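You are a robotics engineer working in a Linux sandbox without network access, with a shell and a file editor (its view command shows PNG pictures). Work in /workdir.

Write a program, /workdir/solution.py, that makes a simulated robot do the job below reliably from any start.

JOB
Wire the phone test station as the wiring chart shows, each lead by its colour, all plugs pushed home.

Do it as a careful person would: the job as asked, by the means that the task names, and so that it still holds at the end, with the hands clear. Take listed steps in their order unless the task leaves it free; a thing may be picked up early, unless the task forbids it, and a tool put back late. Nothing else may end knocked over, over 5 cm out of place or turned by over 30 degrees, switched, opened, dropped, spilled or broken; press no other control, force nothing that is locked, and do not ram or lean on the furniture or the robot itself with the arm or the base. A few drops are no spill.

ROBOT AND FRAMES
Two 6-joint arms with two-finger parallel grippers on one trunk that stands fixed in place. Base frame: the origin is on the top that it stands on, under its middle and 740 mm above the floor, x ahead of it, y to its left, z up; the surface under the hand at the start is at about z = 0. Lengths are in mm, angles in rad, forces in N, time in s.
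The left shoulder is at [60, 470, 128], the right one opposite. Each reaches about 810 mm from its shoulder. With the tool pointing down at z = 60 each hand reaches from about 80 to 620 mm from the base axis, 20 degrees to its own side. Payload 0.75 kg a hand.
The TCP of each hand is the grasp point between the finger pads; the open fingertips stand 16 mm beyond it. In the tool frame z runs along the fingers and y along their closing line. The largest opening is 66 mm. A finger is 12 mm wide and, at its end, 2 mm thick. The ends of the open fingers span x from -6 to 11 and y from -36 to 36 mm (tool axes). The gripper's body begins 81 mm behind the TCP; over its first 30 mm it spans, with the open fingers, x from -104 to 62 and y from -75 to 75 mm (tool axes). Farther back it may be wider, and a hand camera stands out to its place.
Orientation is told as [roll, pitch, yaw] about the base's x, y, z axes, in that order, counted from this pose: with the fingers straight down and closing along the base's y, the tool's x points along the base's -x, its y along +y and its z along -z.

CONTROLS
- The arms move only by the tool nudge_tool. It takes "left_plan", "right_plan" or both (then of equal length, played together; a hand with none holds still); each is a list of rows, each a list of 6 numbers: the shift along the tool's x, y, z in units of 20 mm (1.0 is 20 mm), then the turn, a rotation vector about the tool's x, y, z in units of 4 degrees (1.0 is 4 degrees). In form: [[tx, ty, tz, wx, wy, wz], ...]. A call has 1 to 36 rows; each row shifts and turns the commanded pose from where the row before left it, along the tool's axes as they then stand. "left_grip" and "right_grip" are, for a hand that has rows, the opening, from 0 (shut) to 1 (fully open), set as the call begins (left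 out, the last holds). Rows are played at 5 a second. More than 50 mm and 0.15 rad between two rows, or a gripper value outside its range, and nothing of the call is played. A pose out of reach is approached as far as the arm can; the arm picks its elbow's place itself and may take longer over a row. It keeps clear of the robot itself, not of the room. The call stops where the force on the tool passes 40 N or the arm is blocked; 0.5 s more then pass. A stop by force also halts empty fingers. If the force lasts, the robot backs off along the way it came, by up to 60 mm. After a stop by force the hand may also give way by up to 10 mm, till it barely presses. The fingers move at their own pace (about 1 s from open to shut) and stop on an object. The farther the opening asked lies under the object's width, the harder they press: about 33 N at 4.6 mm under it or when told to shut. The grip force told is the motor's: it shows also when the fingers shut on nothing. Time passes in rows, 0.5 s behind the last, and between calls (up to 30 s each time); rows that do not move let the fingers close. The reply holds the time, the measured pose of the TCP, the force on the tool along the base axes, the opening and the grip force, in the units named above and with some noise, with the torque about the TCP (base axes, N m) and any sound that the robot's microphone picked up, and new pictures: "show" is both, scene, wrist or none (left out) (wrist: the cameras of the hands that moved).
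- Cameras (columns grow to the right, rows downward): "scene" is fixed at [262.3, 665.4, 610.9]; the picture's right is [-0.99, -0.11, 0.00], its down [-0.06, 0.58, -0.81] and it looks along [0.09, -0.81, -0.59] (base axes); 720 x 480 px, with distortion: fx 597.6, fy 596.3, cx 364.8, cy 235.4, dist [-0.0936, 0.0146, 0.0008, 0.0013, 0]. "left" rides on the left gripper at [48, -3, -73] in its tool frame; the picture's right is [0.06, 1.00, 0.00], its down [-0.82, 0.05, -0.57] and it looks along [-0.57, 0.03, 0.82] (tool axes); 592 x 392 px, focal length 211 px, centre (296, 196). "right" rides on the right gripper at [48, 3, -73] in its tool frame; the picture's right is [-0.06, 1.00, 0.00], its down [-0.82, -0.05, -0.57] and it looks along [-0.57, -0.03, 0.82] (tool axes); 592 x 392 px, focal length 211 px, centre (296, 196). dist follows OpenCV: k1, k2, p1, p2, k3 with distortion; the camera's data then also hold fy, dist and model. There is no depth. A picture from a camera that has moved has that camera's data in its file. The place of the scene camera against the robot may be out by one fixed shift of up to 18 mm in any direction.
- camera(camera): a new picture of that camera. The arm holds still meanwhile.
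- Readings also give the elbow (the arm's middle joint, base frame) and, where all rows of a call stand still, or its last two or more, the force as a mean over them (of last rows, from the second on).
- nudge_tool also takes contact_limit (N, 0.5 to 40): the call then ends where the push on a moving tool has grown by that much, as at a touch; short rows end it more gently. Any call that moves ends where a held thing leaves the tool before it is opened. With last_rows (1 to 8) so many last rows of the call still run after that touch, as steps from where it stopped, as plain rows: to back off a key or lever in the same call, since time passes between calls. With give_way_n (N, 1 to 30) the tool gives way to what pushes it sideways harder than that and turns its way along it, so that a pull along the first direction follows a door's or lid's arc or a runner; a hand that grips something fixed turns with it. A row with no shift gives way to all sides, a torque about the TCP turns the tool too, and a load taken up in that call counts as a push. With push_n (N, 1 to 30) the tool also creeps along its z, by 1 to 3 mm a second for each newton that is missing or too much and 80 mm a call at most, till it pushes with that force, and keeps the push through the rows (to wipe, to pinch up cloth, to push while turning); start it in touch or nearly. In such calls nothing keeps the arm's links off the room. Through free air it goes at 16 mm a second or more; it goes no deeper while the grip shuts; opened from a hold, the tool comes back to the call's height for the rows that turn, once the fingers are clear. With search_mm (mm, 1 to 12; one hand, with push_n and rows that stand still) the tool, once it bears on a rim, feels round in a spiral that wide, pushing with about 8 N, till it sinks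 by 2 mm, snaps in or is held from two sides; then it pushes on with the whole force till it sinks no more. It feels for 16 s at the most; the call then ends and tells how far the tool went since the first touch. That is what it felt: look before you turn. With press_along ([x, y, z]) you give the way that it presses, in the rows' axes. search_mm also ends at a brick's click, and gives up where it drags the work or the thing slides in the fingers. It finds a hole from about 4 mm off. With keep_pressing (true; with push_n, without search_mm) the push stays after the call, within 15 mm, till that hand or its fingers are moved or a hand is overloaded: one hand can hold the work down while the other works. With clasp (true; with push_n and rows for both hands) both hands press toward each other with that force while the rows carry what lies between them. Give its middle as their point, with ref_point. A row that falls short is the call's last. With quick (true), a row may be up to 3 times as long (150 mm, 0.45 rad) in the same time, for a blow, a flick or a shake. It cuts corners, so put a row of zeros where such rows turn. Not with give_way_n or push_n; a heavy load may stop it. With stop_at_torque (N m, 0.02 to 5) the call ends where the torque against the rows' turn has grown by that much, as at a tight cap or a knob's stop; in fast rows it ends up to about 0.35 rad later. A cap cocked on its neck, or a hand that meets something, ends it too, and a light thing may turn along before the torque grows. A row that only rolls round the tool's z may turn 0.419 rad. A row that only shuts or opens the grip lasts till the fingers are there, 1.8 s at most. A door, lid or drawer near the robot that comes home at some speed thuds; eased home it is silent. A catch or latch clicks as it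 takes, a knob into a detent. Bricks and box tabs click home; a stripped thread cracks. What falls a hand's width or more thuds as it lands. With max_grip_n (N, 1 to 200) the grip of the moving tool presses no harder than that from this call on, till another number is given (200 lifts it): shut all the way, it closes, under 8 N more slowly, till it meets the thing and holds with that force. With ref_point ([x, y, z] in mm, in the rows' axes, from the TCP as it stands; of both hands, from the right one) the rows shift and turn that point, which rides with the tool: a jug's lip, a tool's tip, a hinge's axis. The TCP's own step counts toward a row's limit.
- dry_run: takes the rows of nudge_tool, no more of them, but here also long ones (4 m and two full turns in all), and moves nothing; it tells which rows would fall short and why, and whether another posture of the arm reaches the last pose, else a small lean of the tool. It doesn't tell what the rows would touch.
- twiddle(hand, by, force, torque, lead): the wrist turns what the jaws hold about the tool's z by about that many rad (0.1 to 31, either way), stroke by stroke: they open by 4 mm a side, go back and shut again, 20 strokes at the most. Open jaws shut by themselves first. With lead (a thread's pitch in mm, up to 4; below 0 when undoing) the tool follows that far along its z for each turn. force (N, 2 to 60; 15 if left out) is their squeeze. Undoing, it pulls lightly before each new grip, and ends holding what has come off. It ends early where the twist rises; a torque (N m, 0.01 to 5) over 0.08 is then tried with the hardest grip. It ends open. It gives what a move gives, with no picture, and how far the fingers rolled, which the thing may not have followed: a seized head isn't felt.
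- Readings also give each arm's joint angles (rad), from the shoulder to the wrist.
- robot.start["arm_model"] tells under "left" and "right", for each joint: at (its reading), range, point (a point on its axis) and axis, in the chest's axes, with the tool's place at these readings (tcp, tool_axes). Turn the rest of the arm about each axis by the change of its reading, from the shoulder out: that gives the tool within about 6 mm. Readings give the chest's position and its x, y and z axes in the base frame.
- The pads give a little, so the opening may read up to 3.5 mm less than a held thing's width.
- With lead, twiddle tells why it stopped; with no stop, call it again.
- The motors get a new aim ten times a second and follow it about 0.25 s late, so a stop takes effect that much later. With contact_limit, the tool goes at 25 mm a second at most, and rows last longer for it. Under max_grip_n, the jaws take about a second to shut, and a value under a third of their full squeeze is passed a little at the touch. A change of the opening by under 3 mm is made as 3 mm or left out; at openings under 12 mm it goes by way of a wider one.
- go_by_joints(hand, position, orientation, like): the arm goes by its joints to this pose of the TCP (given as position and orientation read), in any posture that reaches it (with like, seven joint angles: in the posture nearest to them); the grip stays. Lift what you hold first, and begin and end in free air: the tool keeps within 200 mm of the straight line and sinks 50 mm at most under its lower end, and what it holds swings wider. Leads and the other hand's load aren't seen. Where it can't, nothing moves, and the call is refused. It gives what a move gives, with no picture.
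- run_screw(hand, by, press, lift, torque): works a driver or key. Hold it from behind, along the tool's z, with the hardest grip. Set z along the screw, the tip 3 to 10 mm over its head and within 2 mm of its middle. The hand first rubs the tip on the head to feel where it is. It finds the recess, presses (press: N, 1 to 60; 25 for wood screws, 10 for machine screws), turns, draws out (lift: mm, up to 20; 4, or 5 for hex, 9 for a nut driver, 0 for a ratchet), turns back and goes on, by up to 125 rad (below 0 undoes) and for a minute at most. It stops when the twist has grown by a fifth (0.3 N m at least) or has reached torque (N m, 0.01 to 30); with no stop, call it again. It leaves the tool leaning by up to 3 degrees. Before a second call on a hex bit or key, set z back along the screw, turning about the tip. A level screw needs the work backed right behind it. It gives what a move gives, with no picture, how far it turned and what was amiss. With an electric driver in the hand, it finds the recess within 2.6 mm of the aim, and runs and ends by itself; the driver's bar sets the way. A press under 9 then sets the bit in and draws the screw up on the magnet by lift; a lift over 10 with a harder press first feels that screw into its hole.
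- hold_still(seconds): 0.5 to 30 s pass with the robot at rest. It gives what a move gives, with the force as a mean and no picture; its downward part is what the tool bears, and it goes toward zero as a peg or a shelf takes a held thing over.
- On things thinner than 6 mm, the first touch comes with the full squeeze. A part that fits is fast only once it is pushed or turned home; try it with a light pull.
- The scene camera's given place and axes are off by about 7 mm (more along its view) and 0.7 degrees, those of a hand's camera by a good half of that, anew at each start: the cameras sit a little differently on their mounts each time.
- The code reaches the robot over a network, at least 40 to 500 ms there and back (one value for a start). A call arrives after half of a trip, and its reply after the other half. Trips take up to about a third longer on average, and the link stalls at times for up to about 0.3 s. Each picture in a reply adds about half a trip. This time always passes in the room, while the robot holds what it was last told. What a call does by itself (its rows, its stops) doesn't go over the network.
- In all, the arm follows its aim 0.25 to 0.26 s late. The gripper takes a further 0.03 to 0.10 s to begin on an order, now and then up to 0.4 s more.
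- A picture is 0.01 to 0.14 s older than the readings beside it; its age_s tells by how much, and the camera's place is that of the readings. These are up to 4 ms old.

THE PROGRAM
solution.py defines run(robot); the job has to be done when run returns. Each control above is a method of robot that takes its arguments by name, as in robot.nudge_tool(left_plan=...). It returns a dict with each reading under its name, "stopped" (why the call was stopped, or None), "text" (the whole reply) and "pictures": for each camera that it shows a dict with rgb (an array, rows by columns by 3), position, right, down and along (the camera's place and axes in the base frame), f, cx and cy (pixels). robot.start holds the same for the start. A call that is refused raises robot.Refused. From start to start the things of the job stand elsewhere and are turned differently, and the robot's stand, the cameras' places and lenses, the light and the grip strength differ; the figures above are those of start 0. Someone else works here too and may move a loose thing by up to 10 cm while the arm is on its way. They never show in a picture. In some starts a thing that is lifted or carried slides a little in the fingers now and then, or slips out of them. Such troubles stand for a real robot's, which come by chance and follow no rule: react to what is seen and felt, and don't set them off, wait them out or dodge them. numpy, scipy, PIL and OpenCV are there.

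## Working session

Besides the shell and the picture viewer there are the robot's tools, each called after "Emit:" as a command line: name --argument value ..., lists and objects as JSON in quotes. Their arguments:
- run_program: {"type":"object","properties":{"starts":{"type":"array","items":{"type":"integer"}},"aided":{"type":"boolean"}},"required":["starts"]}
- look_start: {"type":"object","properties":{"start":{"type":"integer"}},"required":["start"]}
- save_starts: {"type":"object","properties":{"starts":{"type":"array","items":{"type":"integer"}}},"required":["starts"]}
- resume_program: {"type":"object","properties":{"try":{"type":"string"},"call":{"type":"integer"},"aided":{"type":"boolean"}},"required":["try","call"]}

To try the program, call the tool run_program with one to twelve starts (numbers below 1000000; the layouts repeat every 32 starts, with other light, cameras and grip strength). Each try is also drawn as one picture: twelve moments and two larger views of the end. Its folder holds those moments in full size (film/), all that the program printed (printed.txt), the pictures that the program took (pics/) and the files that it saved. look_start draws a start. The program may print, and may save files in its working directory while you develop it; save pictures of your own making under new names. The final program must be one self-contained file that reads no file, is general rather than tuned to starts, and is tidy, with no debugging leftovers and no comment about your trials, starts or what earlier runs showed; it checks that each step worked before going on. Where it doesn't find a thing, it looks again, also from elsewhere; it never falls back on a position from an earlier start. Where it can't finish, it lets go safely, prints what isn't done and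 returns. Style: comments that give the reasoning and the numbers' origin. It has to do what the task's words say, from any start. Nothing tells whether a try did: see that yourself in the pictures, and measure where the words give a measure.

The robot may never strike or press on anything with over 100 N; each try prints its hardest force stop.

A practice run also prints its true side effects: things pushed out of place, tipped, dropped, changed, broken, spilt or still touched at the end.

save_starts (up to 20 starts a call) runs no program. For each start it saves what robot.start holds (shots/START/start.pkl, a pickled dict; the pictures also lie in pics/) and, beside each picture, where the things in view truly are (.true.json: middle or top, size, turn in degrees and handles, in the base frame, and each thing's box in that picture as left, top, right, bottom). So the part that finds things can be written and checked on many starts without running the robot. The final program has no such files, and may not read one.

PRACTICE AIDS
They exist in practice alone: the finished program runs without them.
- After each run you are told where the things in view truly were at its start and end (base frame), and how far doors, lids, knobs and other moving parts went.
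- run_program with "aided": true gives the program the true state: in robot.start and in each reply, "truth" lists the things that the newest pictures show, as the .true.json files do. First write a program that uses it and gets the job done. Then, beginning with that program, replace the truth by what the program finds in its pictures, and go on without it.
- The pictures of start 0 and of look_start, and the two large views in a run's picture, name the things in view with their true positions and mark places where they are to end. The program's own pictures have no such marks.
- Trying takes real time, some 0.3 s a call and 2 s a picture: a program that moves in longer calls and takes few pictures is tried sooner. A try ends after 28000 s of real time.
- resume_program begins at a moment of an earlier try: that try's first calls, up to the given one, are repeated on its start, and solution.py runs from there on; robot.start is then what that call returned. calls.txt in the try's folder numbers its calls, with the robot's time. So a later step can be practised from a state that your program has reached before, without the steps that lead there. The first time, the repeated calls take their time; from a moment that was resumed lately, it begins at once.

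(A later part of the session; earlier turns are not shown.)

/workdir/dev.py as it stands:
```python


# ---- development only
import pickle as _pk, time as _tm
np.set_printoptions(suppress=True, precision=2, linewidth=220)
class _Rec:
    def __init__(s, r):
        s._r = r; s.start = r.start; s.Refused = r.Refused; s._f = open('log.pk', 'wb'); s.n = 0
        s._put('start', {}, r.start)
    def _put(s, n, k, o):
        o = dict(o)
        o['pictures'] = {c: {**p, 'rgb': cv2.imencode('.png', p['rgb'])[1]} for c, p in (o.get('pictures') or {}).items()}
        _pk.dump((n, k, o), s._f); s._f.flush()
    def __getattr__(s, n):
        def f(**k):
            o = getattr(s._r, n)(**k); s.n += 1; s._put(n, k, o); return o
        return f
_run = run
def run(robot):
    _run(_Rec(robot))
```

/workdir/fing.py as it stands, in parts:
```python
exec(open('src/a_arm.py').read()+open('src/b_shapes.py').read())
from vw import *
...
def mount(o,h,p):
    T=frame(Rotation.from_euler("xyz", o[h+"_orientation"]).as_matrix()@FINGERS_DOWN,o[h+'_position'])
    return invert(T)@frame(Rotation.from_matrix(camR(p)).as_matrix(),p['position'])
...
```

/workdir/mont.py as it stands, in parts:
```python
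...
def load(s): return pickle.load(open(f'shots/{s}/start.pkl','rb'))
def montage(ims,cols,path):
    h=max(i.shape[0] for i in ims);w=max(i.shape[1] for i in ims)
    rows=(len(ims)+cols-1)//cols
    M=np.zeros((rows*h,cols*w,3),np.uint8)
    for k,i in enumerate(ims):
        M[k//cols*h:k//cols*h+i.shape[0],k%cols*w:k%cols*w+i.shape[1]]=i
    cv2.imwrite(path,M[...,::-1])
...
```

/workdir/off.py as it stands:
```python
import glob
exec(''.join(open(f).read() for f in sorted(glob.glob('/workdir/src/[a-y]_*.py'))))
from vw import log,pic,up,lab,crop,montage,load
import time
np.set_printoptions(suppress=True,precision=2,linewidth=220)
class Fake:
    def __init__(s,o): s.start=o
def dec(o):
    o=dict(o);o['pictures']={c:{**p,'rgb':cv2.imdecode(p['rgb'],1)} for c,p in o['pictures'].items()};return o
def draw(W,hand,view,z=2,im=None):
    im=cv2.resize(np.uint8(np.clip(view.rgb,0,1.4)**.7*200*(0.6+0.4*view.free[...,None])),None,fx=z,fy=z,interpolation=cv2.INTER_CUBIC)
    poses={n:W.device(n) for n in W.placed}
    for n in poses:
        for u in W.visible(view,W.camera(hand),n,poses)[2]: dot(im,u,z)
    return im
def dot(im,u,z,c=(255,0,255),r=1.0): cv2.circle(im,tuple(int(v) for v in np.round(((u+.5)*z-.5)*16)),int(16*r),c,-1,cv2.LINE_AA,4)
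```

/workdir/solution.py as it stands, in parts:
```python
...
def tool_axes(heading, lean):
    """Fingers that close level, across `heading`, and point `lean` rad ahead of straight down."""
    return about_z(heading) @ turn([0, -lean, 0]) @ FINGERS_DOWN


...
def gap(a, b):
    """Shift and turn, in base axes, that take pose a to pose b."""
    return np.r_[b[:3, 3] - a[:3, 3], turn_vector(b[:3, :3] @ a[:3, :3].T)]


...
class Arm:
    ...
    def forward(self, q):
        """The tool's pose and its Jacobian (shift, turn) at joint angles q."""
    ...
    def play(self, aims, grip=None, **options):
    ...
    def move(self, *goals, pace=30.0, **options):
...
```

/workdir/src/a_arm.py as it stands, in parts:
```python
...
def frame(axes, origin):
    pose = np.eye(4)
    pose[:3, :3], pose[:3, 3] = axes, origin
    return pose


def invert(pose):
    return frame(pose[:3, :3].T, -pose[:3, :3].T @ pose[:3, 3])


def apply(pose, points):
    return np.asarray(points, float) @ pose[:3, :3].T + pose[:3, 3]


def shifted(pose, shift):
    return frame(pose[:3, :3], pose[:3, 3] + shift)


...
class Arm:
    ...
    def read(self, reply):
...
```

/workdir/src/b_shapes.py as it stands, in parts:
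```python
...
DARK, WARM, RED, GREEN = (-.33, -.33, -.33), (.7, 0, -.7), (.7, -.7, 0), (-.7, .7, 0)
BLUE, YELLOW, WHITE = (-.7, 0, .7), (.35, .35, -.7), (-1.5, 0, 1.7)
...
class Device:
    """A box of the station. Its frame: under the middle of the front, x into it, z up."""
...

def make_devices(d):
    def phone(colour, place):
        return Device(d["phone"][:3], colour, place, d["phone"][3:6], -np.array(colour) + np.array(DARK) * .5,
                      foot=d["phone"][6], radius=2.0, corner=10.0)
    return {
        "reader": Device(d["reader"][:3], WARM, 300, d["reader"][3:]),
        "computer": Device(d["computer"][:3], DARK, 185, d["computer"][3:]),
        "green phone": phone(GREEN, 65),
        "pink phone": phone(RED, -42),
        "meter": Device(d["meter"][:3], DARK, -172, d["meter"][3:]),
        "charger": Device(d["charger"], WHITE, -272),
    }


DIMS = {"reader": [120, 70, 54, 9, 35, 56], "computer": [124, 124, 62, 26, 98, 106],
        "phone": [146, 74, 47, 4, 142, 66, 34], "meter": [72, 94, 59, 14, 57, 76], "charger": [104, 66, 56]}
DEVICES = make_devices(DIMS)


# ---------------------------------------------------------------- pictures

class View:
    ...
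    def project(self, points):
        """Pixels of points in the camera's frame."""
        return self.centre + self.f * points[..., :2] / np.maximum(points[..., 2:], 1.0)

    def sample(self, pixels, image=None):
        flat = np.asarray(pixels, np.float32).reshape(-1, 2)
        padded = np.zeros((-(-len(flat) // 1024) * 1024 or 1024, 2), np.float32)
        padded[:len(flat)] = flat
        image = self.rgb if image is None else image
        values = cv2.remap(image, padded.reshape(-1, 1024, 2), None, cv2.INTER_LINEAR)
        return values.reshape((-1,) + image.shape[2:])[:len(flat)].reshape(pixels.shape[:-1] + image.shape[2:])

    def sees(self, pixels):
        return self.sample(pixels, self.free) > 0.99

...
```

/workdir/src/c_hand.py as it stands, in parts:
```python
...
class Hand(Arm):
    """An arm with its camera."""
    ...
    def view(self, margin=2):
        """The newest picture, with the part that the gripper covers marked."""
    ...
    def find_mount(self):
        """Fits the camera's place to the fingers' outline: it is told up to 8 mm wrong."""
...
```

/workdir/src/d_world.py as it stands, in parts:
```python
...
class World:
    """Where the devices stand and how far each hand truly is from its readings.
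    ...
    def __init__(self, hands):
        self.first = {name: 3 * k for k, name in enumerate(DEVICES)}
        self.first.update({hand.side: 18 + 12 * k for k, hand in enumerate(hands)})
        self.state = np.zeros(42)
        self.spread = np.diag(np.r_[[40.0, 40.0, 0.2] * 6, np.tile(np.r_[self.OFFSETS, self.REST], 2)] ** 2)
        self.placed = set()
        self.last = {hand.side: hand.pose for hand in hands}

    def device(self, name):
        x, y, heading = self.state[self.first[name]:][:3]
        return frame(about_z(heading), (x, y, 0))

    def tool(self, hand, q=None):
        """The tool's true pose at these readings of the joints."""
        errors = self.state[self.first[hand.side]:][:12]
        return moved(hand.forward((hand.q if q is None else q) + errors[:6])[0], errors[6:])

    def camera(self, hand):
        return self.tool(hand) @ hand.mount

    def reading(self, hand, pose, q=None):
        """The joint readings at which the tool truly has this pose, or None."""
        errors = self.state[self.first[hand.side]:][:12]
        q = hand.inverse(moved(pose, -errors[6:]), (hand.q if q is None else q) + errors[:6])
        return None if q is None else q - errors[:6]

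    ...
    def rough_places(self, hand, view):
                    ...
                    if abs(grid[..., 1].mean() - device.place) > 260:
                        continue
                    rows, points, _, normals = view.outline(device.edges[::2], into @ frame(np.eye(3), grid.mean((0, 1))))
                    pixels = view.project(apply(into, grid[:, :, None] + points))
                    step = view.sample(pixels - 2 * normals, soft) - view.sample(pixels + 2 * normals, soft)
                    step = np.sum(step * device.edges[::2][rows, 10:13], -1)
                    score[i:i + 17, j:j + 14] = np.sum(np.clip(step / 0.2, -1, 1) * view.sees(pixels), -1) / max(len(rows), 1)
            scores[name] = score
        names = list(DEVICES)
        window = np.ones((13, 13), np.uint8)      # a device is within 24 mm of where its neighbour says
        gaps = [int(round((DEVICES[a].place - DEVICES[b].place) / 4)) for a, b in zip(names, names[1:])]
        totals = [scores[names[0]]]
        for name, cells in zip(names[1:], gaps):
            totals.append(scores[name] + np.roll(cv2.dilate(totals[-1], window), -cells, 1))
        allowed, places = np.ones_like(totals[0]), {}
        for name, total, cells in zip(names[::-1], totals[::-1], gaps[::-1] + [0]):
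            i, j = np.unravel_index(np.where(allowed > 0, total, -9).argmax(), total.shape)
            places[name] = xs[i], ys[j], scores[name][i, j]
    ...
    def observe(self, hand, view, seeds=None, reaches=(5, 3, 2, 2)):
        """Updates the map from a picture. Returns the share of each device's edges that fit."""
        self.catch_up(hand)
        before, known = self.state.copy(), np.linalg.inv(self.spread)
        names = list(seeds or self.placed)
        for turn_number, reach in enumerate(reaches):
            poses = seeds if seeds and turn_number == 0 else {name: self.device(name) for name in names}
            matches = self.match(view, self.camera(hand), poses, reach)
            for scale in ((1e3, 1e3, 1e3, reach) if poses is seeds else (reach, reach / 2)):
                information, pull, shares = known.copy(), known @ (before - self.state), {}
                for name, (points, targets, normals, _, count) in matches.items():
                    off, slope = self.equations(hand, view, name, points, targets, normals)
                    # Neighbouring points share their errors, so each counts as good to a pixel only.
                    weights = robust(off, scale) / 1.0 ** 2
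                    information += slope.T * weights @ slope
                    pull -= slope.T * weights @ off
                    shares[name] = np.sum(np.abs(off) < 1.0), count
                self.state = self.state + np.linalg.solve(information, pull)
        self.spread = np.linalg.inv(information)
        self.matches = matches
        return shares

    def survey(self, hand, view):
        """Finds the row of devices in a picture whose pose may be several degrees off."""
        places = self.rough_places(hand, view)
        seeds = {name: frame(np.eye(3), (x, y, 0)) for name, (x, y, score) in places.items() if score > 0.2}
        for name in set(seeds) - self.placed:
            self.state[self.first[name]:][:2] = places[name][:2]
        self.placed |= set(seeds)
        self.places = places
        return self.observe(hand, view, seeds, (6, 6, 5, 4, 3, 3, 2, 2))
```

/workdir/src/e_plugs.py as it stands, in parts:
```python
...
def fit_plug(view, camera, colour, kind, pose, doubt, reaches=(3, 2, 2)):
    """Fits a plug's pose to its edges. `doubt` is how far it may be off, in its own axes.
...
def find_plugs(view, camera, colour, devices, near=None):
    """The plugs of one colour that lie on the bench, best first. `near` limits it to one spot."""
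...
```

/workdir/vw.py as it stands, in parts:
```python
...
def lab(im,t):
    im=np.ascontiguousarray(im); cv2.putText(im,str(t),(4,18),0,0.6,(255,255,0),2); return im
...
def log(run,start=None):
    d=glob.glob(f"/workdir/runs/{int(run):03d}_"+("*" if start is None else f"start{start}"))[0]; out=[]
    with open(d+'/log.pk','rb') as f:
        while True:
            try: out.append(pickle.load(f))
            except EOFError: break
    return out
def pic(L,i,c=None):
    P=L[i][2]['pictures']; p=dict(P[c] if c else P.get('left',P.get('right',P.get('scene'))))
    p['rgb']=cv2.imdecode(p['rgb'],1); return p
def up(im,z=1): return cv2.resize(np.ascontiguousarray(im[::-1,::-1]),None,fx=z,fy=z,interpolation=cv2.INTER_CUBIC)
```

View /workdir/view/a.png

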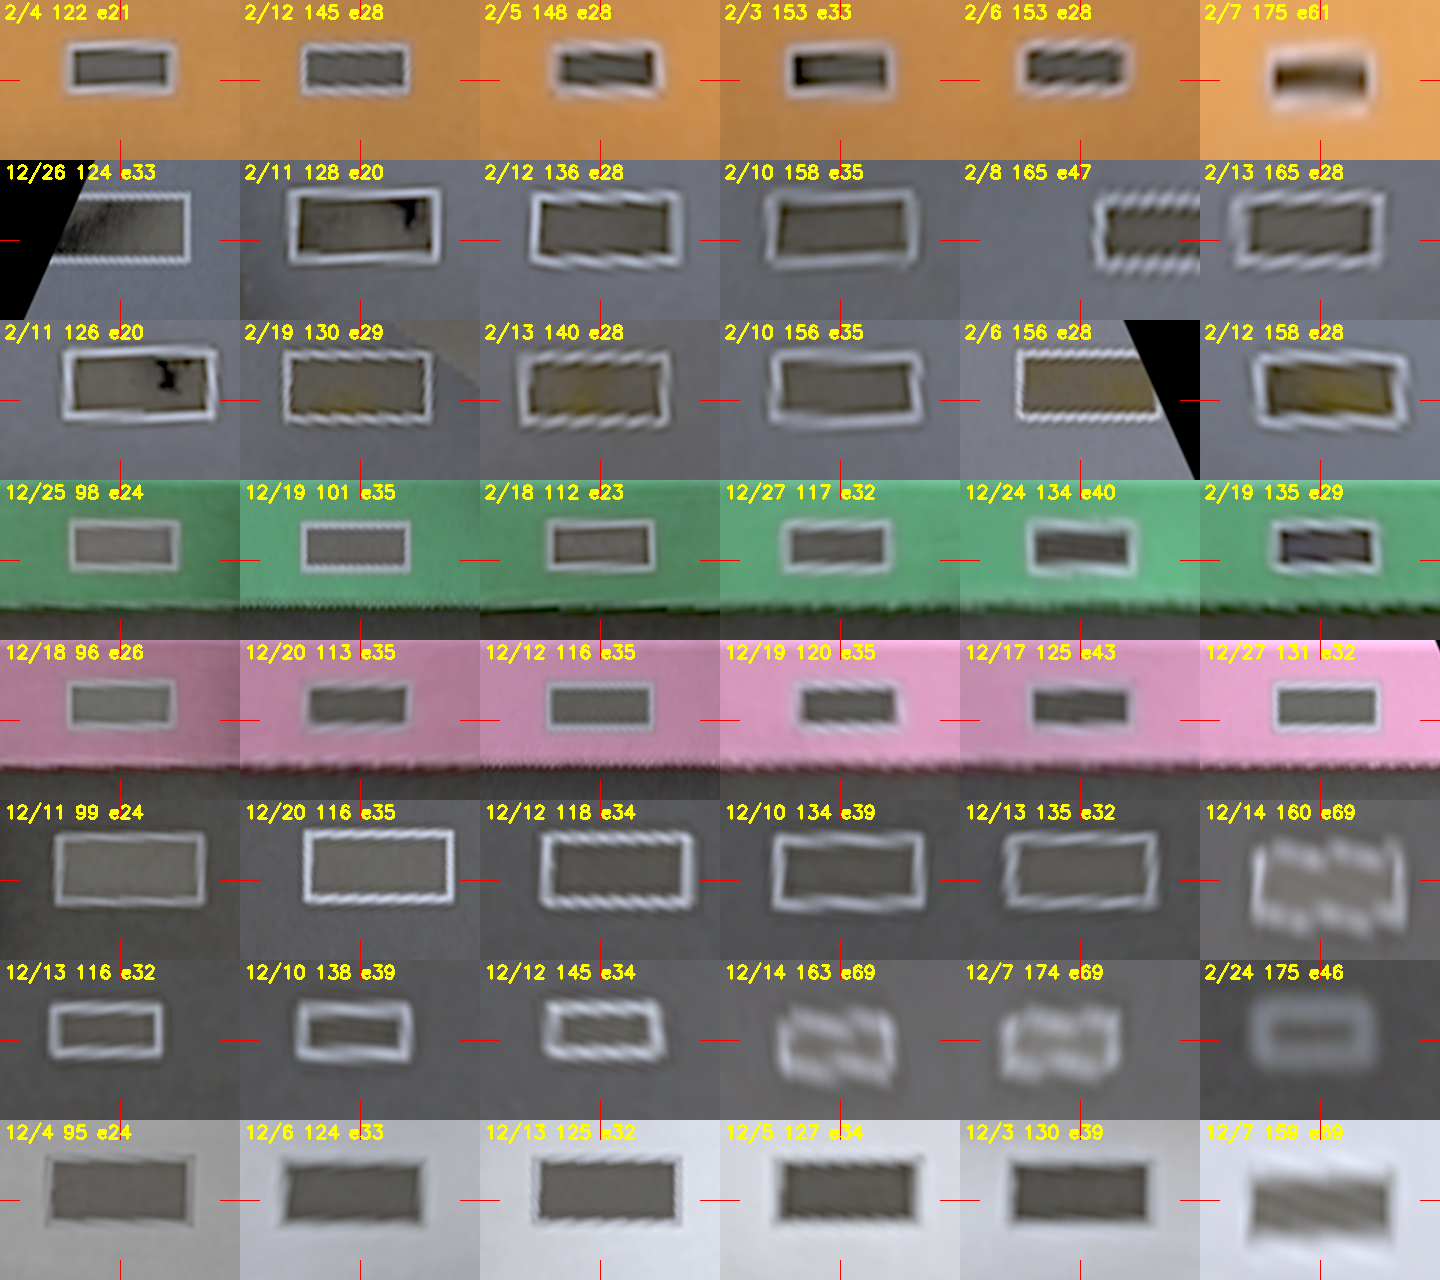

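```bash
cd /workdir
cat > t2.py <<'E'
import json,glob,numpy as np
for s in range(32):
    T={}
    for f in glob.glob(f'shots/{s}/pics/*.true.json'):
        for t in json.load(open(f))['things']: T[t['name']]=t
    c=T.get('wiring chart')
    print(s,c and (c['centre'][:2],c['yaw']),' '.join(f"{k[0]}{c[:2]}({t['centre'][0]:.0f},{t['centre'][1]:.0f},{t['yaw']+90:.0f})" for c in ['black','yellow','blue','red'] for k in ['wide','narrow'] if (t:=T.get(f'{k} {c} plug'))))
print(T.keys())
E
python3 t2.py
```

```text
0 ([644.0, -98.0], -98.0) wbl(391,204,8) nbl(399,134,8) wye(338,67,-9) nye(327,-2,-9) wbl(375,-82,30) nbl(408,-144,30) wre(260,-106,2) nre(261,-176,2)
1 ([542.0, 12.0], -95.0) wbl(270,299,-18) nbl(247,233,-18) wye(241,129,-3) nye(236,60,-3) wbl(268,-75,29) nbl(301,-138,29) wre(225,-178,21) nre(249,-244,21)
2 ([540.0, -53.0], -96.0) wbl(288,299,-8) nbl(277,230,-8) wye(302,162,-10) nye(288,93,-10) wbl(297,31,6) nbl(303,-39,6) wre(203,-192,35) nre(243,-250,35)
3 ([533.0, 94.0], -91.0) wbl(279,335,-7) nbl(269,265,-7) wye(202,161,14) nye(217,92,14) wbl(271,-52,-7) nbl(261,-121,-7) wre(216,-181,9) nre(226,-250,9)
4 ([575.0, 80.0], -92.0) wbl(287,316,4) nbl(290,246,4) wye(266,124,-5) nye(258,55,-5) wbl(199,82,-18) nbl(177,14,-15) wre(285,-171,-2) nre(282,-241,-2)
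5 ([646.0, -65.0], -94.0) wbl(369,292,31) nbl(401,230,31) wye(323,136,-20) nye(305,67,-18) wbl(291,3,-17) nbl(270,-64,-17) wre(272,-118,0) nre(271,-188,0)
6 ([611.0, 11.0], -93.0) wbl(280,294,-15) nbl(261,227,-15) wye(294,184,-20) nye(268,119,-20) wbl(376,24,-16) nbl(355,-43,-16) wre(320,-111,-11) nre(305,-179,-11)
7 ([576.0, 58.0], -91.0) wbl(283,299,-17) nbl(262,232,-17) wye(298,135,-30) nye(262,76,-30) wbl(281,-39,0) nbl(280,-109,0) wre(137,-135,24) nre(165,-200,24)
8 ([591.0, 62.0], -90.0) wbl(332,283,-26) nbl(301,221,-26) wye(318,139,16) nye(336,71,16) wbl(257,9,37) nbl(295,-50,37) wre(208,-78,-8) nre(189,-151,-7)
9 ([550.0, 128.0], -88.0) wbl(263,306,-5) nbl(255,237,-5) wye(247,178,-25) nye(216,116,-25) wbl(303,98,-7) nbl(293,29,-7) wre(299,-75,-2) nre(296,-144,-2)
10 ([625.0, 16.0], -93.0) wbl(327,179,-30) nbl(292,119,-30) wye(309,38,6) nye(316,-32,6) wbl(257,-19,-8) nbl(246,-89,-8) wre(304,-193,-31) nre(266,-253,-31)
11 ([534.0, 56.0], -90.0) wbl(254,295,-4) nbl(247,225,-4) wye(297,125,-33) nye(258,67,-34) wbl(224,-19,21) nbl(248,-84,19) wre(236,-167,-9) nre(229,-229,-12)
12 ([667.0, -74.0], -91.0) wbl(368,205,25) nbl(398,142,25) wye(385,6,-36) nye(342,-50,-35) wbl(335,-103,-29) nbl(300,-164,-29) wre(281,-231,-34) nre(240,-289,-34)
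13 ([550.0, 73.0], -92.0) wbl(245,271,16) nbl(263,203,16) wye(236,86,26) nye(266,23,26) wbl(308,-65,-7) nbl(293,-128,-5) wre(301,-187,-31) nre(256,-238,-35)
14 ([575.0, 6.0], -89.0) wbl(239,284,-11) nbl(183,231,-11) wye(250,145,-20) nye(218,85,-27) wbl(315,-28,-30) nbl(278,-87,-30) wre(208,-127,18) nre(228,-194,18)
15 ([516.0, -37.0], -92.0) wbl(235,325,19) nbl(256,259,19) wye(192,107,-19) nye(168,41,-19) wbl(203,-35,19) nbl(232,-100,23) wre(131,-118,-16) nre(114,-190,-16)
16 ([572.0, 30.0], -92.0) wbl(234,255,-2) nbl(230,185,-2) wye(241,117,7) nye(249,48,7) wbl(205,-6,32) nbl(241,-66,32) wre(269,-178,18) nre(290,-245,18)
17 ([670.0, -73.0], -88.0) wbl(368,218,-4) nbl(351,159,-6) wye(336,96,-35) nye(329,44,-29) wbl(324,-43,30) nbl(358,-105,30) wre(292,-93,-10) nre(279,-161,-10)
18 ([666.0, -16.0], -92.0) wbl(373,237,-16) nbl(353,170,-16) wye(415,92,-27) nye(382,30,-26) wbl(277,101,6) nbl(282,28,5) wre(322,-127,-1) nre(319,-197,-1)
19 ([594.0, 91.0], -95.0) wbl(311,304,-14) nbl(293,236,-14) wye(299,121,-28) nye(265,60,-28) wbl(256,14,-23) nbl(227,-50,-23) wre(246,-115,-12) nre(230,-183,-12)
20 ([662.0, 83.0], -88.0) wbl(342,248,-36) nbl(299,192,-36) wye(343,103,-9) nye(292,29,-5) wbl(268,72,2) nbl(273,1,5) wre(313,-108,-7) nre(303,-177,-7)
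21 ([646.0, -21.0], -95.0) wbl(374,237,-35) nbl(333,181,-35) wye(396,130,-16) nye(375,63,-16) wbl(295,90,-4) nbl(288,20,-4) wre(282,-50,26) nre(311,-113,26)
22 ([527.0, 144.0], -92.0) wbl(189,328,34) nbl(226,269,34) wye(243,178,16) nye(261,111,16) wbl(108,129,-18) nbl(86,62,-18) wre(193,-132,-2) nre(189,-202,-2)
23 ([515.0, 5.0], -95.0) wbl(229,202,-12) nbl(213,134,-12) wye(184,77,-28) nye(148,16,-28) wbl(278,10,-17) nbl(256,-57,-17) wre(164,-177,31) nre(199,-237,31)
24 ([659.0, 72.0], -92.0) wbl(360,269,-35) nbl(317,214,-35) wye(330,130,33) nye(368,71,33) wbl(363,-6,30) nbl(397,-67,30) wre(286,-143,31) nre(321,-204,31)
25 ([551.0, -91.0], -95.0) wbl(255,250,31) nbl(289,189,31) wye(231,87,28) nye(263,25,28) wbl(268,-74,18) nbl(289,-141,18) wre(178,-100,-16) nre(157,-167,-16)
26 ([609.0, -51.0], -87.0) wbl(335,225,-31) nbl(298,165,-31) wye(333,58,37) nye(374,1,37) wbl(295,-62,-19) nbl(271,-128,-19) wre(327,-202,-3) nre(322,-272,-3)
27 ([551.0, 85.0], -90.0) wbl(265,225,0) nbl(264,155,0) wye(242,97,11) nye(254,28,11) wbl(215,-38,36) nbl(253,-97,36) wre(222,-208,-6) nre(239,-258,-3)
28 ([614.0, 31.0], -90.0) wbl(310,228,-18) nbl(287,162,-18) wye(314,58,8) nye(322,-11,8) wbl(212,-21,14) nbl(228,-89,14) wre(262,-185,31) nre(298,-246,31)
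29 ([535.0, -21.0], -93.0) wbl(236,224,13) nbl(252,156,11) wye(235,114,-4) nye(232,44,-1) wbl(256,-15,5) nbl(262,-85,5) wre(201,-60,19) nre(219,-128,17)
30 ([619.0, -10.0], -92.0) wbl(304,241,-31) nbl(268,181,-31) wye(305,110,-17) nye(284,43,-17) wbl(288,-24,20) nbl(311,-90,20) wre(232,-94,17) nre(251,-161,17)
31 ([605.0, 54.0], -87.0) wbl(287,195,4) nbl(291,125,4) wye(294,67,-10) nye(281,-2,-10) wbl(270,-46,26) nbl(300,-109,26) wre(203,-99,-1) nre(202,-169,-1)
dict_keys(['yellow test lead', 'wide yellow plug', 'narrow yellow plug', 'black test lead', 'wide black plug', 'narrow black plug', 'red test lead', 'wide red plug', 'narrow red plug', 'blue test lead', 'wide blue plug', 'narrow blue plug', 'wiring chart'])
```

```bash
cd /workdir && python3 - <<'E'
import re
p='src/b_shapes.py';s=open(p).read()
a=s.index('def make_devices');b=s.index('# ---------------------------------------------------------------- pictures')
s=s[:a]+'''def phone(colour, place):
    return Device((152, 76, 48), colour, place, (5, 143.5, 66), -np.array(colour) + np.array(DARK) / 2,
                  foot=33.7, radius=2.0, corner=10.0)


# Sizes and places along the row were measured from hand camera pictures, to about half a millimetre.
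DEVICES = {
    "reader": Device((119, 69.5, 56), WARM, 275, (9, 34.5, 55.5)),
    "computer": Device((124, 124, 63), DARK, 160, (27.5, 96, 104.5)),
    "green phone": phone(GREEN, 40),
    "pink phone": phone(RED, -60),
    "meter": Device((69.5, 94, 59), DARK, -175, (15, 54, 74.5)),
    "charger": Device((100, 65.5, 59), WHITE, -275),
}


'''+s[b:]
open(p,'w').write(s)
p='src/d_world.py';s=open(p).read()
s=s.replace('''        self.spread = np.diag(np.r_[[40.0, 40.0, 0.2] * 6, np.tile(np.r_[self.OFFSETS, self.REST], 2)] ** 2)
''','''        self.spread = np.diag(np.r_[[2.0, 2.0, 0.01] * 6, np.tile(np.r_[self.OFFSETS, self.REST], 2)] ** 2)
        # The devices stand in one row, which may be shifted and turned as a whole.
        row = np.vstack([[[100, 0, -0.1 * device.place], [0, 100, 0], [0, 0, 0.1]] for device in DEVICES.values()])
        self.spread[:18, :18] += row @ row.T
        self.state[:18] = np.ravel([(400, device.place, 0) for device in DEVICES.values()])
''')
s=s.replace('''        for name in set(seeds) - self.placed:
            self.state[self.first[name]:][:2] = places[name][:2]
        self.placed |= set(seeds)
''','')
s=s.replace("        self.placed = set()\n","").replace("names = list(seeds or self.placed)","names = list(DEVICES)")
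s=s.replace('''    def tool(self, hand, q=None):''','''    def devices(self):
        return {name: self.device(name) for name in DEVICES}

    def tool(self, hand, q=None):''')
s=s.replace("        names = list(DEVICES)\n        for turn_number","        for turn_number").replace("{name: self.device(name) for name in names}","self.devices()")
open(p,'w').write(s)
s=open('off.py').read().replace("{n:W.device(n) for n in W.placed}","W.devices()");open('off.py','w').write(s)
E
cat > src/f_sockets.py <<'E'


# ---------------------------------------------------------------- sockets

class Socket:
    """A socket 40 mm over the bench. Its frame: the middle of the mouth, x inward, z up."""

    MOUTHS = {WIDE: (13.6, 6.0), NARROW: (9.5, 3.8)}      # inside a bright rim 0.7 mm wide

    def __init__(self, name, device, offset, kind):
        self.name, self.device, self.kind = name, device, kind
        self.place = frame(np.eye(3), (0, offset, 40.0))

    def find(self, view, camera, pose, reach=3.0):
        """The pose, shifted on the device's front to where the picture shows rim and hole, or None."""
        grain, margin = 0.2, 2.4
        half = np.array(self.MOUTHS[self.kind]) / 2
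        local = invert(camera) @ pose
        cells, spare = np.int32((half + margin) / grain), int(reach / grain)
        y, z = np.meshgrid(*(np.arange(-n - spare, n + spare + 1) * grain for n in cells), indexing="ij")
        pixels = view.project(apply(local, np.stack([0 * y, y, z], -1)))
        patch, covered = view.sample(pixels), np.float32(~view.sees(pixels))
        # The picture is blurred by most of a pixel, which is more along the foreshortened way.
        blur = [0.7 / np.linalg.norm(np.diff(pixels, axis=axis), axis=-1).mean() for axis in (1, 0)]
        inner = np.s_[spare:-spare, spare:-spare]
        hole, outer = (cv2.GaussianBlur(np.float32(np.clip((half[0] + rim - np.abs(y[inner])) / grain + 0.5, 0, 1)
                                                   * np.clip((half[1] + rim - np.abs(z[inner])) / grain + 0.5, 0, 1)),
                                        (0, 0), blur[0], sigmaY=blur[1]) for rim in (0, 0.7))
        shapes = np.array([hole, outer - hole])
        shapes -= shapes.mean((1, 2), keepdims=True)
        ones = np.ones_like(hole)
        sums = np.array([[cv2.matchTemplate(plane, shape, cv2.TM_CCORR) for plane in cv2.split(patch)] for shape in shapes])
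        levels = np.einsum("ab,bcij->acij", np.linalg.inv(np.einsum("aij,bij->ab", shapes, shapes)), sums)
        explained = np.sum(levels * sums, (0, 1))
        total = sum(cv2.matchTemplate(plane ** 2, ones, cv2.TM_CCORR)
                    - cv2.matchTemplate(plane, ones, cv2.TM_CCORR) ** 2 / ones.size for plane in cv2.split(patch))
        score = explained / (total + 1e-4 * ones.size) * (np.sum(levels[1] - levels[0], 0) > 0)
        i, j = np.unravel_index(score.argmax(), score.shape)
        self.score = score[i, j]
        if score[i, j] < 0.45 or not (0 < i < 2 * spare and 0 < j < 2 * spare) \
                or cv2.matchTemplate(covered, ones, cv2.TM_CCORR)[i, j] > 0.05 * ones.size:
            return None
        fine = [0.5 * (a - c) / (a - 2 * b + c) for a, b, c in (score[i - 1:i + 2, j], score[i, j - 1:j + 2])]
        return pose @ shifted(np.eye(4), np.r_[0, np.array([i, j]) - spare + fine] * grain)


SOCKETS = {socket.name: socket for socket in (
    Socket("battery reader LINK", "reader", 0, NARROW),
    Socket("computer READER", "computer", 28, WIDE),
    Socket("computer PHONE", "computer", -28, WIDE),
    Socket("green phone", "green phone", 0, NARROW),
    Socket("pink phone", "pink phone", 0, NARROW),
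    Socket("meter OUT", "meter", 24, WIDE),
    Socket("meter IN", "meter", -24, NARROW),
    Socket("charger POWER", "charger", 0, WIDE))}
E
cat > t2.py <<'E'
from off import *
for st in [2,12]:
  L=log(6,st);r=Fake(dec(L[0][2]));Hs=[Hand(r,h) for h in ['left','right']];W=World(Hs)
  res={k:[] for k in SOCKETS}
  def socks(H,v):
    for k,S in SOCKETS.items():
        P=W.device(S.device)@S.place;p=apply(invert(W.camera(H)),P[:3,3])
        if np.linalg.norm(p)<200 and p[2]>30 and v.sees(v.project(p[None]))[0]:
            F=S.find(v,W.camera(H),P);res[k].append((S.score,)+tuple((invert(P)@F)[1:3,3] if F is not None else (np.nan,np.nan)))
  for H,i0 in zip(Hs,[1,17]):
    H.read(dec(L[i0+2][2]));H.find_mount()
    for i in range(i0,i0+9):
        H.read(dec(L[i][2]));v=H.view()
        sh=W.survey(H,v) if i==i0 else W.observe(H,v)
        socks(H,v)
  L=log(7,st);H=Hs[0] if st==2 else Hs[1]
  for i in range(1,len(L)):
    if H.side in L[i][2]['pictures']:
        H.read(dec(L[i][2]));v=H.view();sh=W.observe(H,v,reaches=(8,5,3,2,2));socks(H,v)
  print(W.state[:18].reshape(6,3).T,np.degrees(W.state[18:24]),np.degrees(W.state[30:36]))
  for k in res: print(k,' '.join(f'{a:.2f}({b:.1f},{c:.1f})' for a,b,c in res[k]))
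E
time python3 t2.py
```

```text
[[ 343.03  344.3   345.43  346.47  348.15  349.69]
 [ 289.96  174.82   54.59  -45.72 -161.29 -262.34]
 [   0.01    0.01    0.01    0.01    0.01    0.01]] [-0.84  0.05  0.06  0.2   0.04 -0.19] [-1.1  -0.51 -0.17  4.64 -1.87 -3.62]
battery reader LINK 0.92(0.7,-0.0) 0.90(0.1,0.2) 0.92(0.0,0.4) 0.91(-0.6,0.3) 0.91(0.5,0.4) 0.87(0.0,-0.5) 0.90(-0.0,-0.1) 0.93(0.5,0.2)
computer READER 0.83(0.1,-0.0) 0.77(0.3,0.2) 0.80(-0.8,-0.4) 0.78(-0.1,0.3) 0.75(0.0,0.1) 0.79(-0.5,0.2) 0.81(1.0,0.2) 0.77(0.4,-0.6) 0.78(0.1,-0.0)
computer PHONE 0.79(-0.2,0.1) 0.27(nan,nan) 0.80(-0.7,0.2) 0.74(-0.5,0.1) 0.83(-0.9,0.1) 0.77(0.3,0.2) 0.80(-0.3,-0.7) 0.80(-0.5,-0.0) 0.74(nan,nan) 0.71(1.0,-0.7)
green phone 0.82(-0.0,0.2) 0.90(0.4,0.2) 0.91(-0.2,0.3) 0.86(0.1,0.4) 0.83(-0.0,0.6) 0.89(-0.3,0.4) 0.88(0.5,0.4) 0.71(0.1,-0.2) 0.86(0.1,0.2) 0.89(0.4,0.5)
pink phone 0.95(-0.5,0.3) 0.94(0.1,0.5) 0.41(nan,nan) 0.88(-0.5,0.2) 0.95(-0.3,0.4) 0.95(-0.2,0.6)
meter OUT 0.79(0.3,-0.2)
meter IN 0.87(-0.0,-0.1)
charger POWER 0.96(-0.4,-0.4)
[[ 447.67  446.54  445.16  444.06  443.36  442.65]
 [ 181.03   65.73  -54.62 -154.95 -270.3  -370.6 ]
 [  -0.01   -0.01   -0.01   -0.01   -0.01   -0.01]] [-0.9  -0.58 -0.4   3.67  0.52  0.72] [-1.37 -0.03 -0.32  1.65  0.88  0.46]
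battery reader LINK 
computer READER 0.24(nan,nan)
computer PHONE 0.77(0.8,-1.1) 0.88(0.6,-0.2)
green phone 0.92(0.4,0.4) 0.56(1.0,-0.9) 0.89(0.5,0.1) 0.89(0.2,0.3) 0.91(-0.0,0.3) 0.88(-0.2,0.5) 0.94(-0.6,0.4) 0.93(0.2,0.4) 0.71(-0.1,-0.7) 0.90(0.0,0.0)
pink phone 0.96(-0.2,0.4) 0.87(0.5,-0.4) 0.95(0.1,0.3) 0.97(-0.0,0.5) 0.96(0.0,0.5) 0.89(-0.0,0.6) 0.97(-0.4,0.5) 0.96(0.1,0.5) 0.75(-0.2,-0.1) 0.96(-0.1,0.3) 0.97(-0.5,0.4)
meter OUT 0.16(nan,nan) 0.88(1.9,-1.2) 0.86(0.1,-0.1) 0.87(0.1,-0.0) 0.90(0.0,0.2) 0.91(-0.8,0.1) 0.87(0.9,0.2) 0.80(0.1,-1.5) 0.85(0.1,-0.3) 0.92(-1.1,0.4) 0.91(-1.9,-1.5) 0.86(-1.0,-0.3)
meter IN 0.81(nan,nan) 0.83(0.9,-1.0) 0.86(0.6,-0.2) 0.85(-0.5,-0.1) 0.91(-0.4,0.0) 0.88(nan,nan) 0.93(-1.5,0.1) 0.93(0.4,0.2) 0.76(-0.7,-1.3) 0.87(-0.5,-0.3)
charger POWER 0.99(0.1,-0.7) 0.97(-0.0,-0.3) 0.98(0.1,0.1) 0.99(-0.8,-0.1) 0.98(0.6,-0.1) 0.96(-0.1,-2.0) 0.98(-0.0,-0.5) 0.98(-0.7,0.1) 0.98(-1.9,-1.9)
real	0m7.694s
user	0m7.512s
sys	0m0.160s
```

```bash
cd /workdir && cat > src/g_job.py <<'E'


# ---------------------------------------------------------------- the job

class Job:
    def __init__(self, robot):
        self.robot = robot
        self.hands = [Hand(robot, side) for side in ("left", "right")]
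        self.world = World(self.hands)

    def go(self, hand, *poses, **options):
        """Moves the tool through true poses."""
        goals, q = [], hand.q
        for pose in poses:
            q = self.world.reading(hand, pose, q)
            goals.append(hand.forward(q)[0])
        return hand.move(*goals, **options)

    def look(self, hand, *poses, **options):
        if poses:
            self.go(hand, *poses, show="wrist", **options)
        view = hand.view()
        self.shares = self.world.observe(hand, view)
        return view

    def survey(self):
        for hand, s in zip(self.hands, (1, -1)):
            self.go(hand, frame(tool_axes(0, -0.4), (170, 170 * s, 140)), show="wrist")
            print("mount", hand.find_mount(), hand.mount[:3, 3])
            self.go(hand, frame(tool_axes(0, 0.75), (190, 170 * s, 200)), show="wrist")
            self.world.survey(hand, hand.view())
            self.look(hand, frame(tool_axes(-0.3 * s, 0.6), (250, 170 * s, 130)))
            self.go(hand, self.parked(hand))

    def parked(self, hand):
        return frame(tool_axes(0, 0.3), (230, 350 if hand.side == "left" else -350, 200))

    def grip_pose(self, plug, lean, height=0.0):
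        """The lowest corner of the fingertips stands beside the body, 15 mm behind its front."""
        axes = tool_axes(plug.heading, lean)
        spot = np.r_[apply(plug.pose, (-15, 0, 0))[:2], height]
        return frame(axes, spot - axes @ (TIP_NEAR * [1, 0, 1]))

    def refind(self, hand, view, plug):
        found = [p for p in find_plugs(view, self.world.camera(hand), plug.colour, self.world.devices(), plug.middle)
                 if p.kind is plug.kind and p.merit > 0.45]
        return found[0] if found else None
E
cat > devx.py <<'E'


# ---- experiment helpers
import pickle, os
def save(job, name, **extra):
    d = dict(state=job.world.state, spread=job.world.spread, last=job.world.last,
             hands=[{k: v for k, v in h.__dict__.items() if k not in ('robot', 'reply')} for h in job.hands], extra=extra, n=job.robot.n)
    pickle.dump(d, open(name + '.st', 'wb'))
def restore(robot, path):
    d = pickle.load(open(path, 'rb')); job = Job.__new__(Job); job.robot = robot; job.hands = []
    for h in d['hands']:
        H = Hand.__new__(Hand); H.__dict__.update(h); H.robot = robot; H.read(robot.start); job.hands.append(H)
    job.world = World(job.hands); job.world.state, job.world.spread, job.world.last = d['state'], d['spread'], d['last']
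    return job, d['extra']
def deg(g): return np.r_[g[:3], np.degrees(g[3:])]
E
cat > x4.py <<'E'


def run(robot):
    job=Job(robot);job.survey();W=job.world;H=job.hands[0];S=SOCKETS['computer READER'];lean=.5
    v=job.look(H,frame(tool_axes(0,.3),(250,150,130)))
    plug=[p for p in find_plugs(v,W.camera(H),'yellow',W.devices()) if p.kind is S.kind][0]
    print(robot.n,plug.middle,plug.heading,plug.merit)
    for h,g in [(55,66),(22,plug.kind.width+16),(14,None)]:
        G=job.grip_pose(plug,lean,h);v=job.look(H,G,grip=g);p=job.refind(H,v,plug)
        print(robot.n,deg(gap(G,W.tool(H))),p and (p.middle,p.heading,p.merit));plug=p or plug
    G=job.grip_pose(plug,lean,-1);v=job.look(H,G,pace=8);print(robot.n,deg(gap(G,W.tool(H))),H.force)
    held=invert(W.tool(H))@plug.pose
    H.play([H.aim]*6,grip=0,show='both');print(robot.n,H.opening,H.reply['left_grip_force'],deg(gap(G,W.tool(H))))
    P=W.device(S.device)@S.place
    held=invert(job.grip_pose(plug,lean,0))@plug.pose
    def fit(v):
        h,share,vis=fit_plug(v,H.mount,plug.colour,plug.kind,held,(4,.5,2,.01,.06,.01),(6,4,3,2,2))
        print('  held',deg(gap(np.eye(4),invert(held)@h)),share,vis);return h
    v=job.look(H,shifted(G,(0,0,40)));fit(v)
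    for d in (40,15,8):
        T=P@shifted(np.eye(4),(-plug.kind.nose-d,0,0))@invert(held)
        v=job.look(H,T);held=fit(v);F=S.find(v,W.camera(H),W.device(S.device)@S.place)
        P=F if F is not None else W.device(S.device)@S.place
        print(robot.n,S.score,deg(gap(np.eye(4),invert(P)@W.tool(H)@held)),H.force)
    save(job,'front',held=held,P=P)
E
cat src/*.py devx.py x4.py dev.py > solution.py
```

```text
(no output)
```

Emit:
run_program --starts '[2]' --aided true

```text
start 2: the program ran to its end; ended at 35 s after 18 calls; force stops 0; side effects: st yellow lead wide is still touched; picture: runs/009_start2/film.png
truly, at the start (base frame, mm): yellow test lead middle [181.0, 147.0, 2.0]; wide yellow plug middle [302.0, 162.0, 5.0], turned -100.0 degrees; narrow yellow plug middle [288.0, 93.0, 4.0], turned -100.0 degrees; black test lead middle [168.0, 281.0, 2.0]; wide black plug middle [288.0, 299.0, 5.0], turned -98.0 degrees; narrow black plug middle [277.0, 230.0, 4.0], turned -98.0 degrees; red test lead middle [129.0, -288.0, 2.0]; wide red plug middle [203.0, -192.0, 5.0], turned -55.0 degrees; narrow red plug middle [243.0, -250.0, 4.0], turned -55.0 degrees; blue test lead middle [185.0, -17.0, 2.0]; wide blue plug middle [297.0, 31.0, 5.0], turned -84.0 degrees; narrow blue plug middle [303.0, -39.0, 4.0], turned -84.0 degrees; wiring chart middle [540.0, -53.0, 162.0], turned -96.0 degrees; yellow cloth middle [282.0, 623.0, 25.0], its own corners [[323.0, 511.0, 3.0], [307.0, 619.0, 11.0], [169.0, 698.0, 3.0], [367.0, 687.0, 3.0]], 27% lying open
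truly, at the end (base frame, mm): yellow test lead middle [187.0, 158.0, 11.0]; wide yellow plug middle [312.0, 197.0, 41.0], turned -90.0 degrees; narrow yellow plug middle [288.0, 93.0, 4.0], turned -100.0 degrees; black test lead middle [168.0, 281.0, 2.0]; wide black plug middle [288.0, 299.0, 5.0], turned -98.0 degrees; narrow black plug middle [277.0, 230.0, 4.0], turned -98.0 degrees; red test lead middle [129.0, -288.0, 2.0]; wide red plug middle [203.0, -192.0, 5.0], turned -55.0 degrees; narrow red plug middle [243.0, -250.0, 4.0], turned -55.0 degrees; blue test lead middle [185.0, -17.0, 2.0]; wide blue plug middle [297.0, 31.0, 5.0], turned -84.0 degrees; narrow blue plug middle [303.0, -39.0, 4.0], turned -84.0 degrees; wiring chart middle [540.0, -53.0, 162.0], turned -96.0 degrees; yellow cloth middle [282.0, 623.0, 25.0], its own corners [[323.0, 511.0, 3.0], [307.0, 619.0, 11.0], [169.0, 698.0, 3.0], [367.0, 687.0, 3.0]], 27% lying open
mount 0.875 [ 48.76   0.29 -76.28]
mount 0.9464285714285714 [ 55.31   5.86 -76.14]
9 [341.51 195.81   4.49] -0.004038845489140585 0.8628787398338318
10 [ 1.46  0.54 -0.83  0.7   0.21 -0.1 ] (array([343.44, 192.74,   4.32]), np.float64(-0.020053238577320262), np.float64(0.9598379731178284))
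11 [ 0.8   1.21  0.5   0.08 -0.37  0.48] (array([343.83, 192.69,   4.16]), np.float64(-0.02031321339744294), np.float64(0.9839642643928528))
12 [-0.27 -1.45  0.25 -0.2  -0.46 -0.29] (array([343.91, 192.42,   4.14]), np.float64(-0.020345909926604892), np.float64(0.9918196201324463))
13 [-0.39 -1.53  1.18  0.21 -0.08 -0.06] [-0.6  0.8  2.8]
14 15.7 32.4 [-0.12 -1.19  1.08  0.01 -0.07 -0.06]
  held [ 0.39  0.01 -0.55  0.07  1.44 -0.06] 1.0 0.4375
  held [ 0.5   0.05 -0.59  0.05  1.51 -0.06] 1.0 0.4375
16 0.80036324 [-48.4    2.18  -2.74   0.45   1.35   0.22] [ 1.  -1.9  0.5]
  held [-0.15  0.    0.05  0.   -0.01  0.01] 1.0 0.4375
17 0.73001885 [-25.42  -0.6   -0.99  -0.45   0.6    0.05] [-2.1  1.2  0.6]
  held [ 0.24 -0.01 -0.09  0.01 -0.25  0.01] 1.0 0.4375
18 0.42795908 [-17.85  -1.07   0.81  -0.08   0.02   0.24] [-1.8  1.  -0.2]
```

```bash
cd /workdir
cat > t2.py <<'E'
from off import *
import pickle
d=pickle.load(open('runs/009_start2/front.st','rb'));s=d['state'];print(s[:18].reshape(6,3).T,np.degrees(s[18:24]),np.degrees(s[30:36]))
L=log(9)
montage([lab(up(pic(L,i)['rgb'],1.3),i) for i in (2,9,10,13,14,16,17,18)],2,'view/a.png')
E
python3 t2.py
```

```text
[[ 366.74  383.64  401.51  416.49  434.18  449.24]
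 [ 320.76  206.24   86.05  -14.11 -129.6  -227.76]
 [   0.15    0.15    0.15    0.15    0.15    0.15]] [-7.28  0.43 -0.7   0.33  0.55  0.21] [ 4.4  -1.68 -1.61  0.41 -2.34 -7.58]
```

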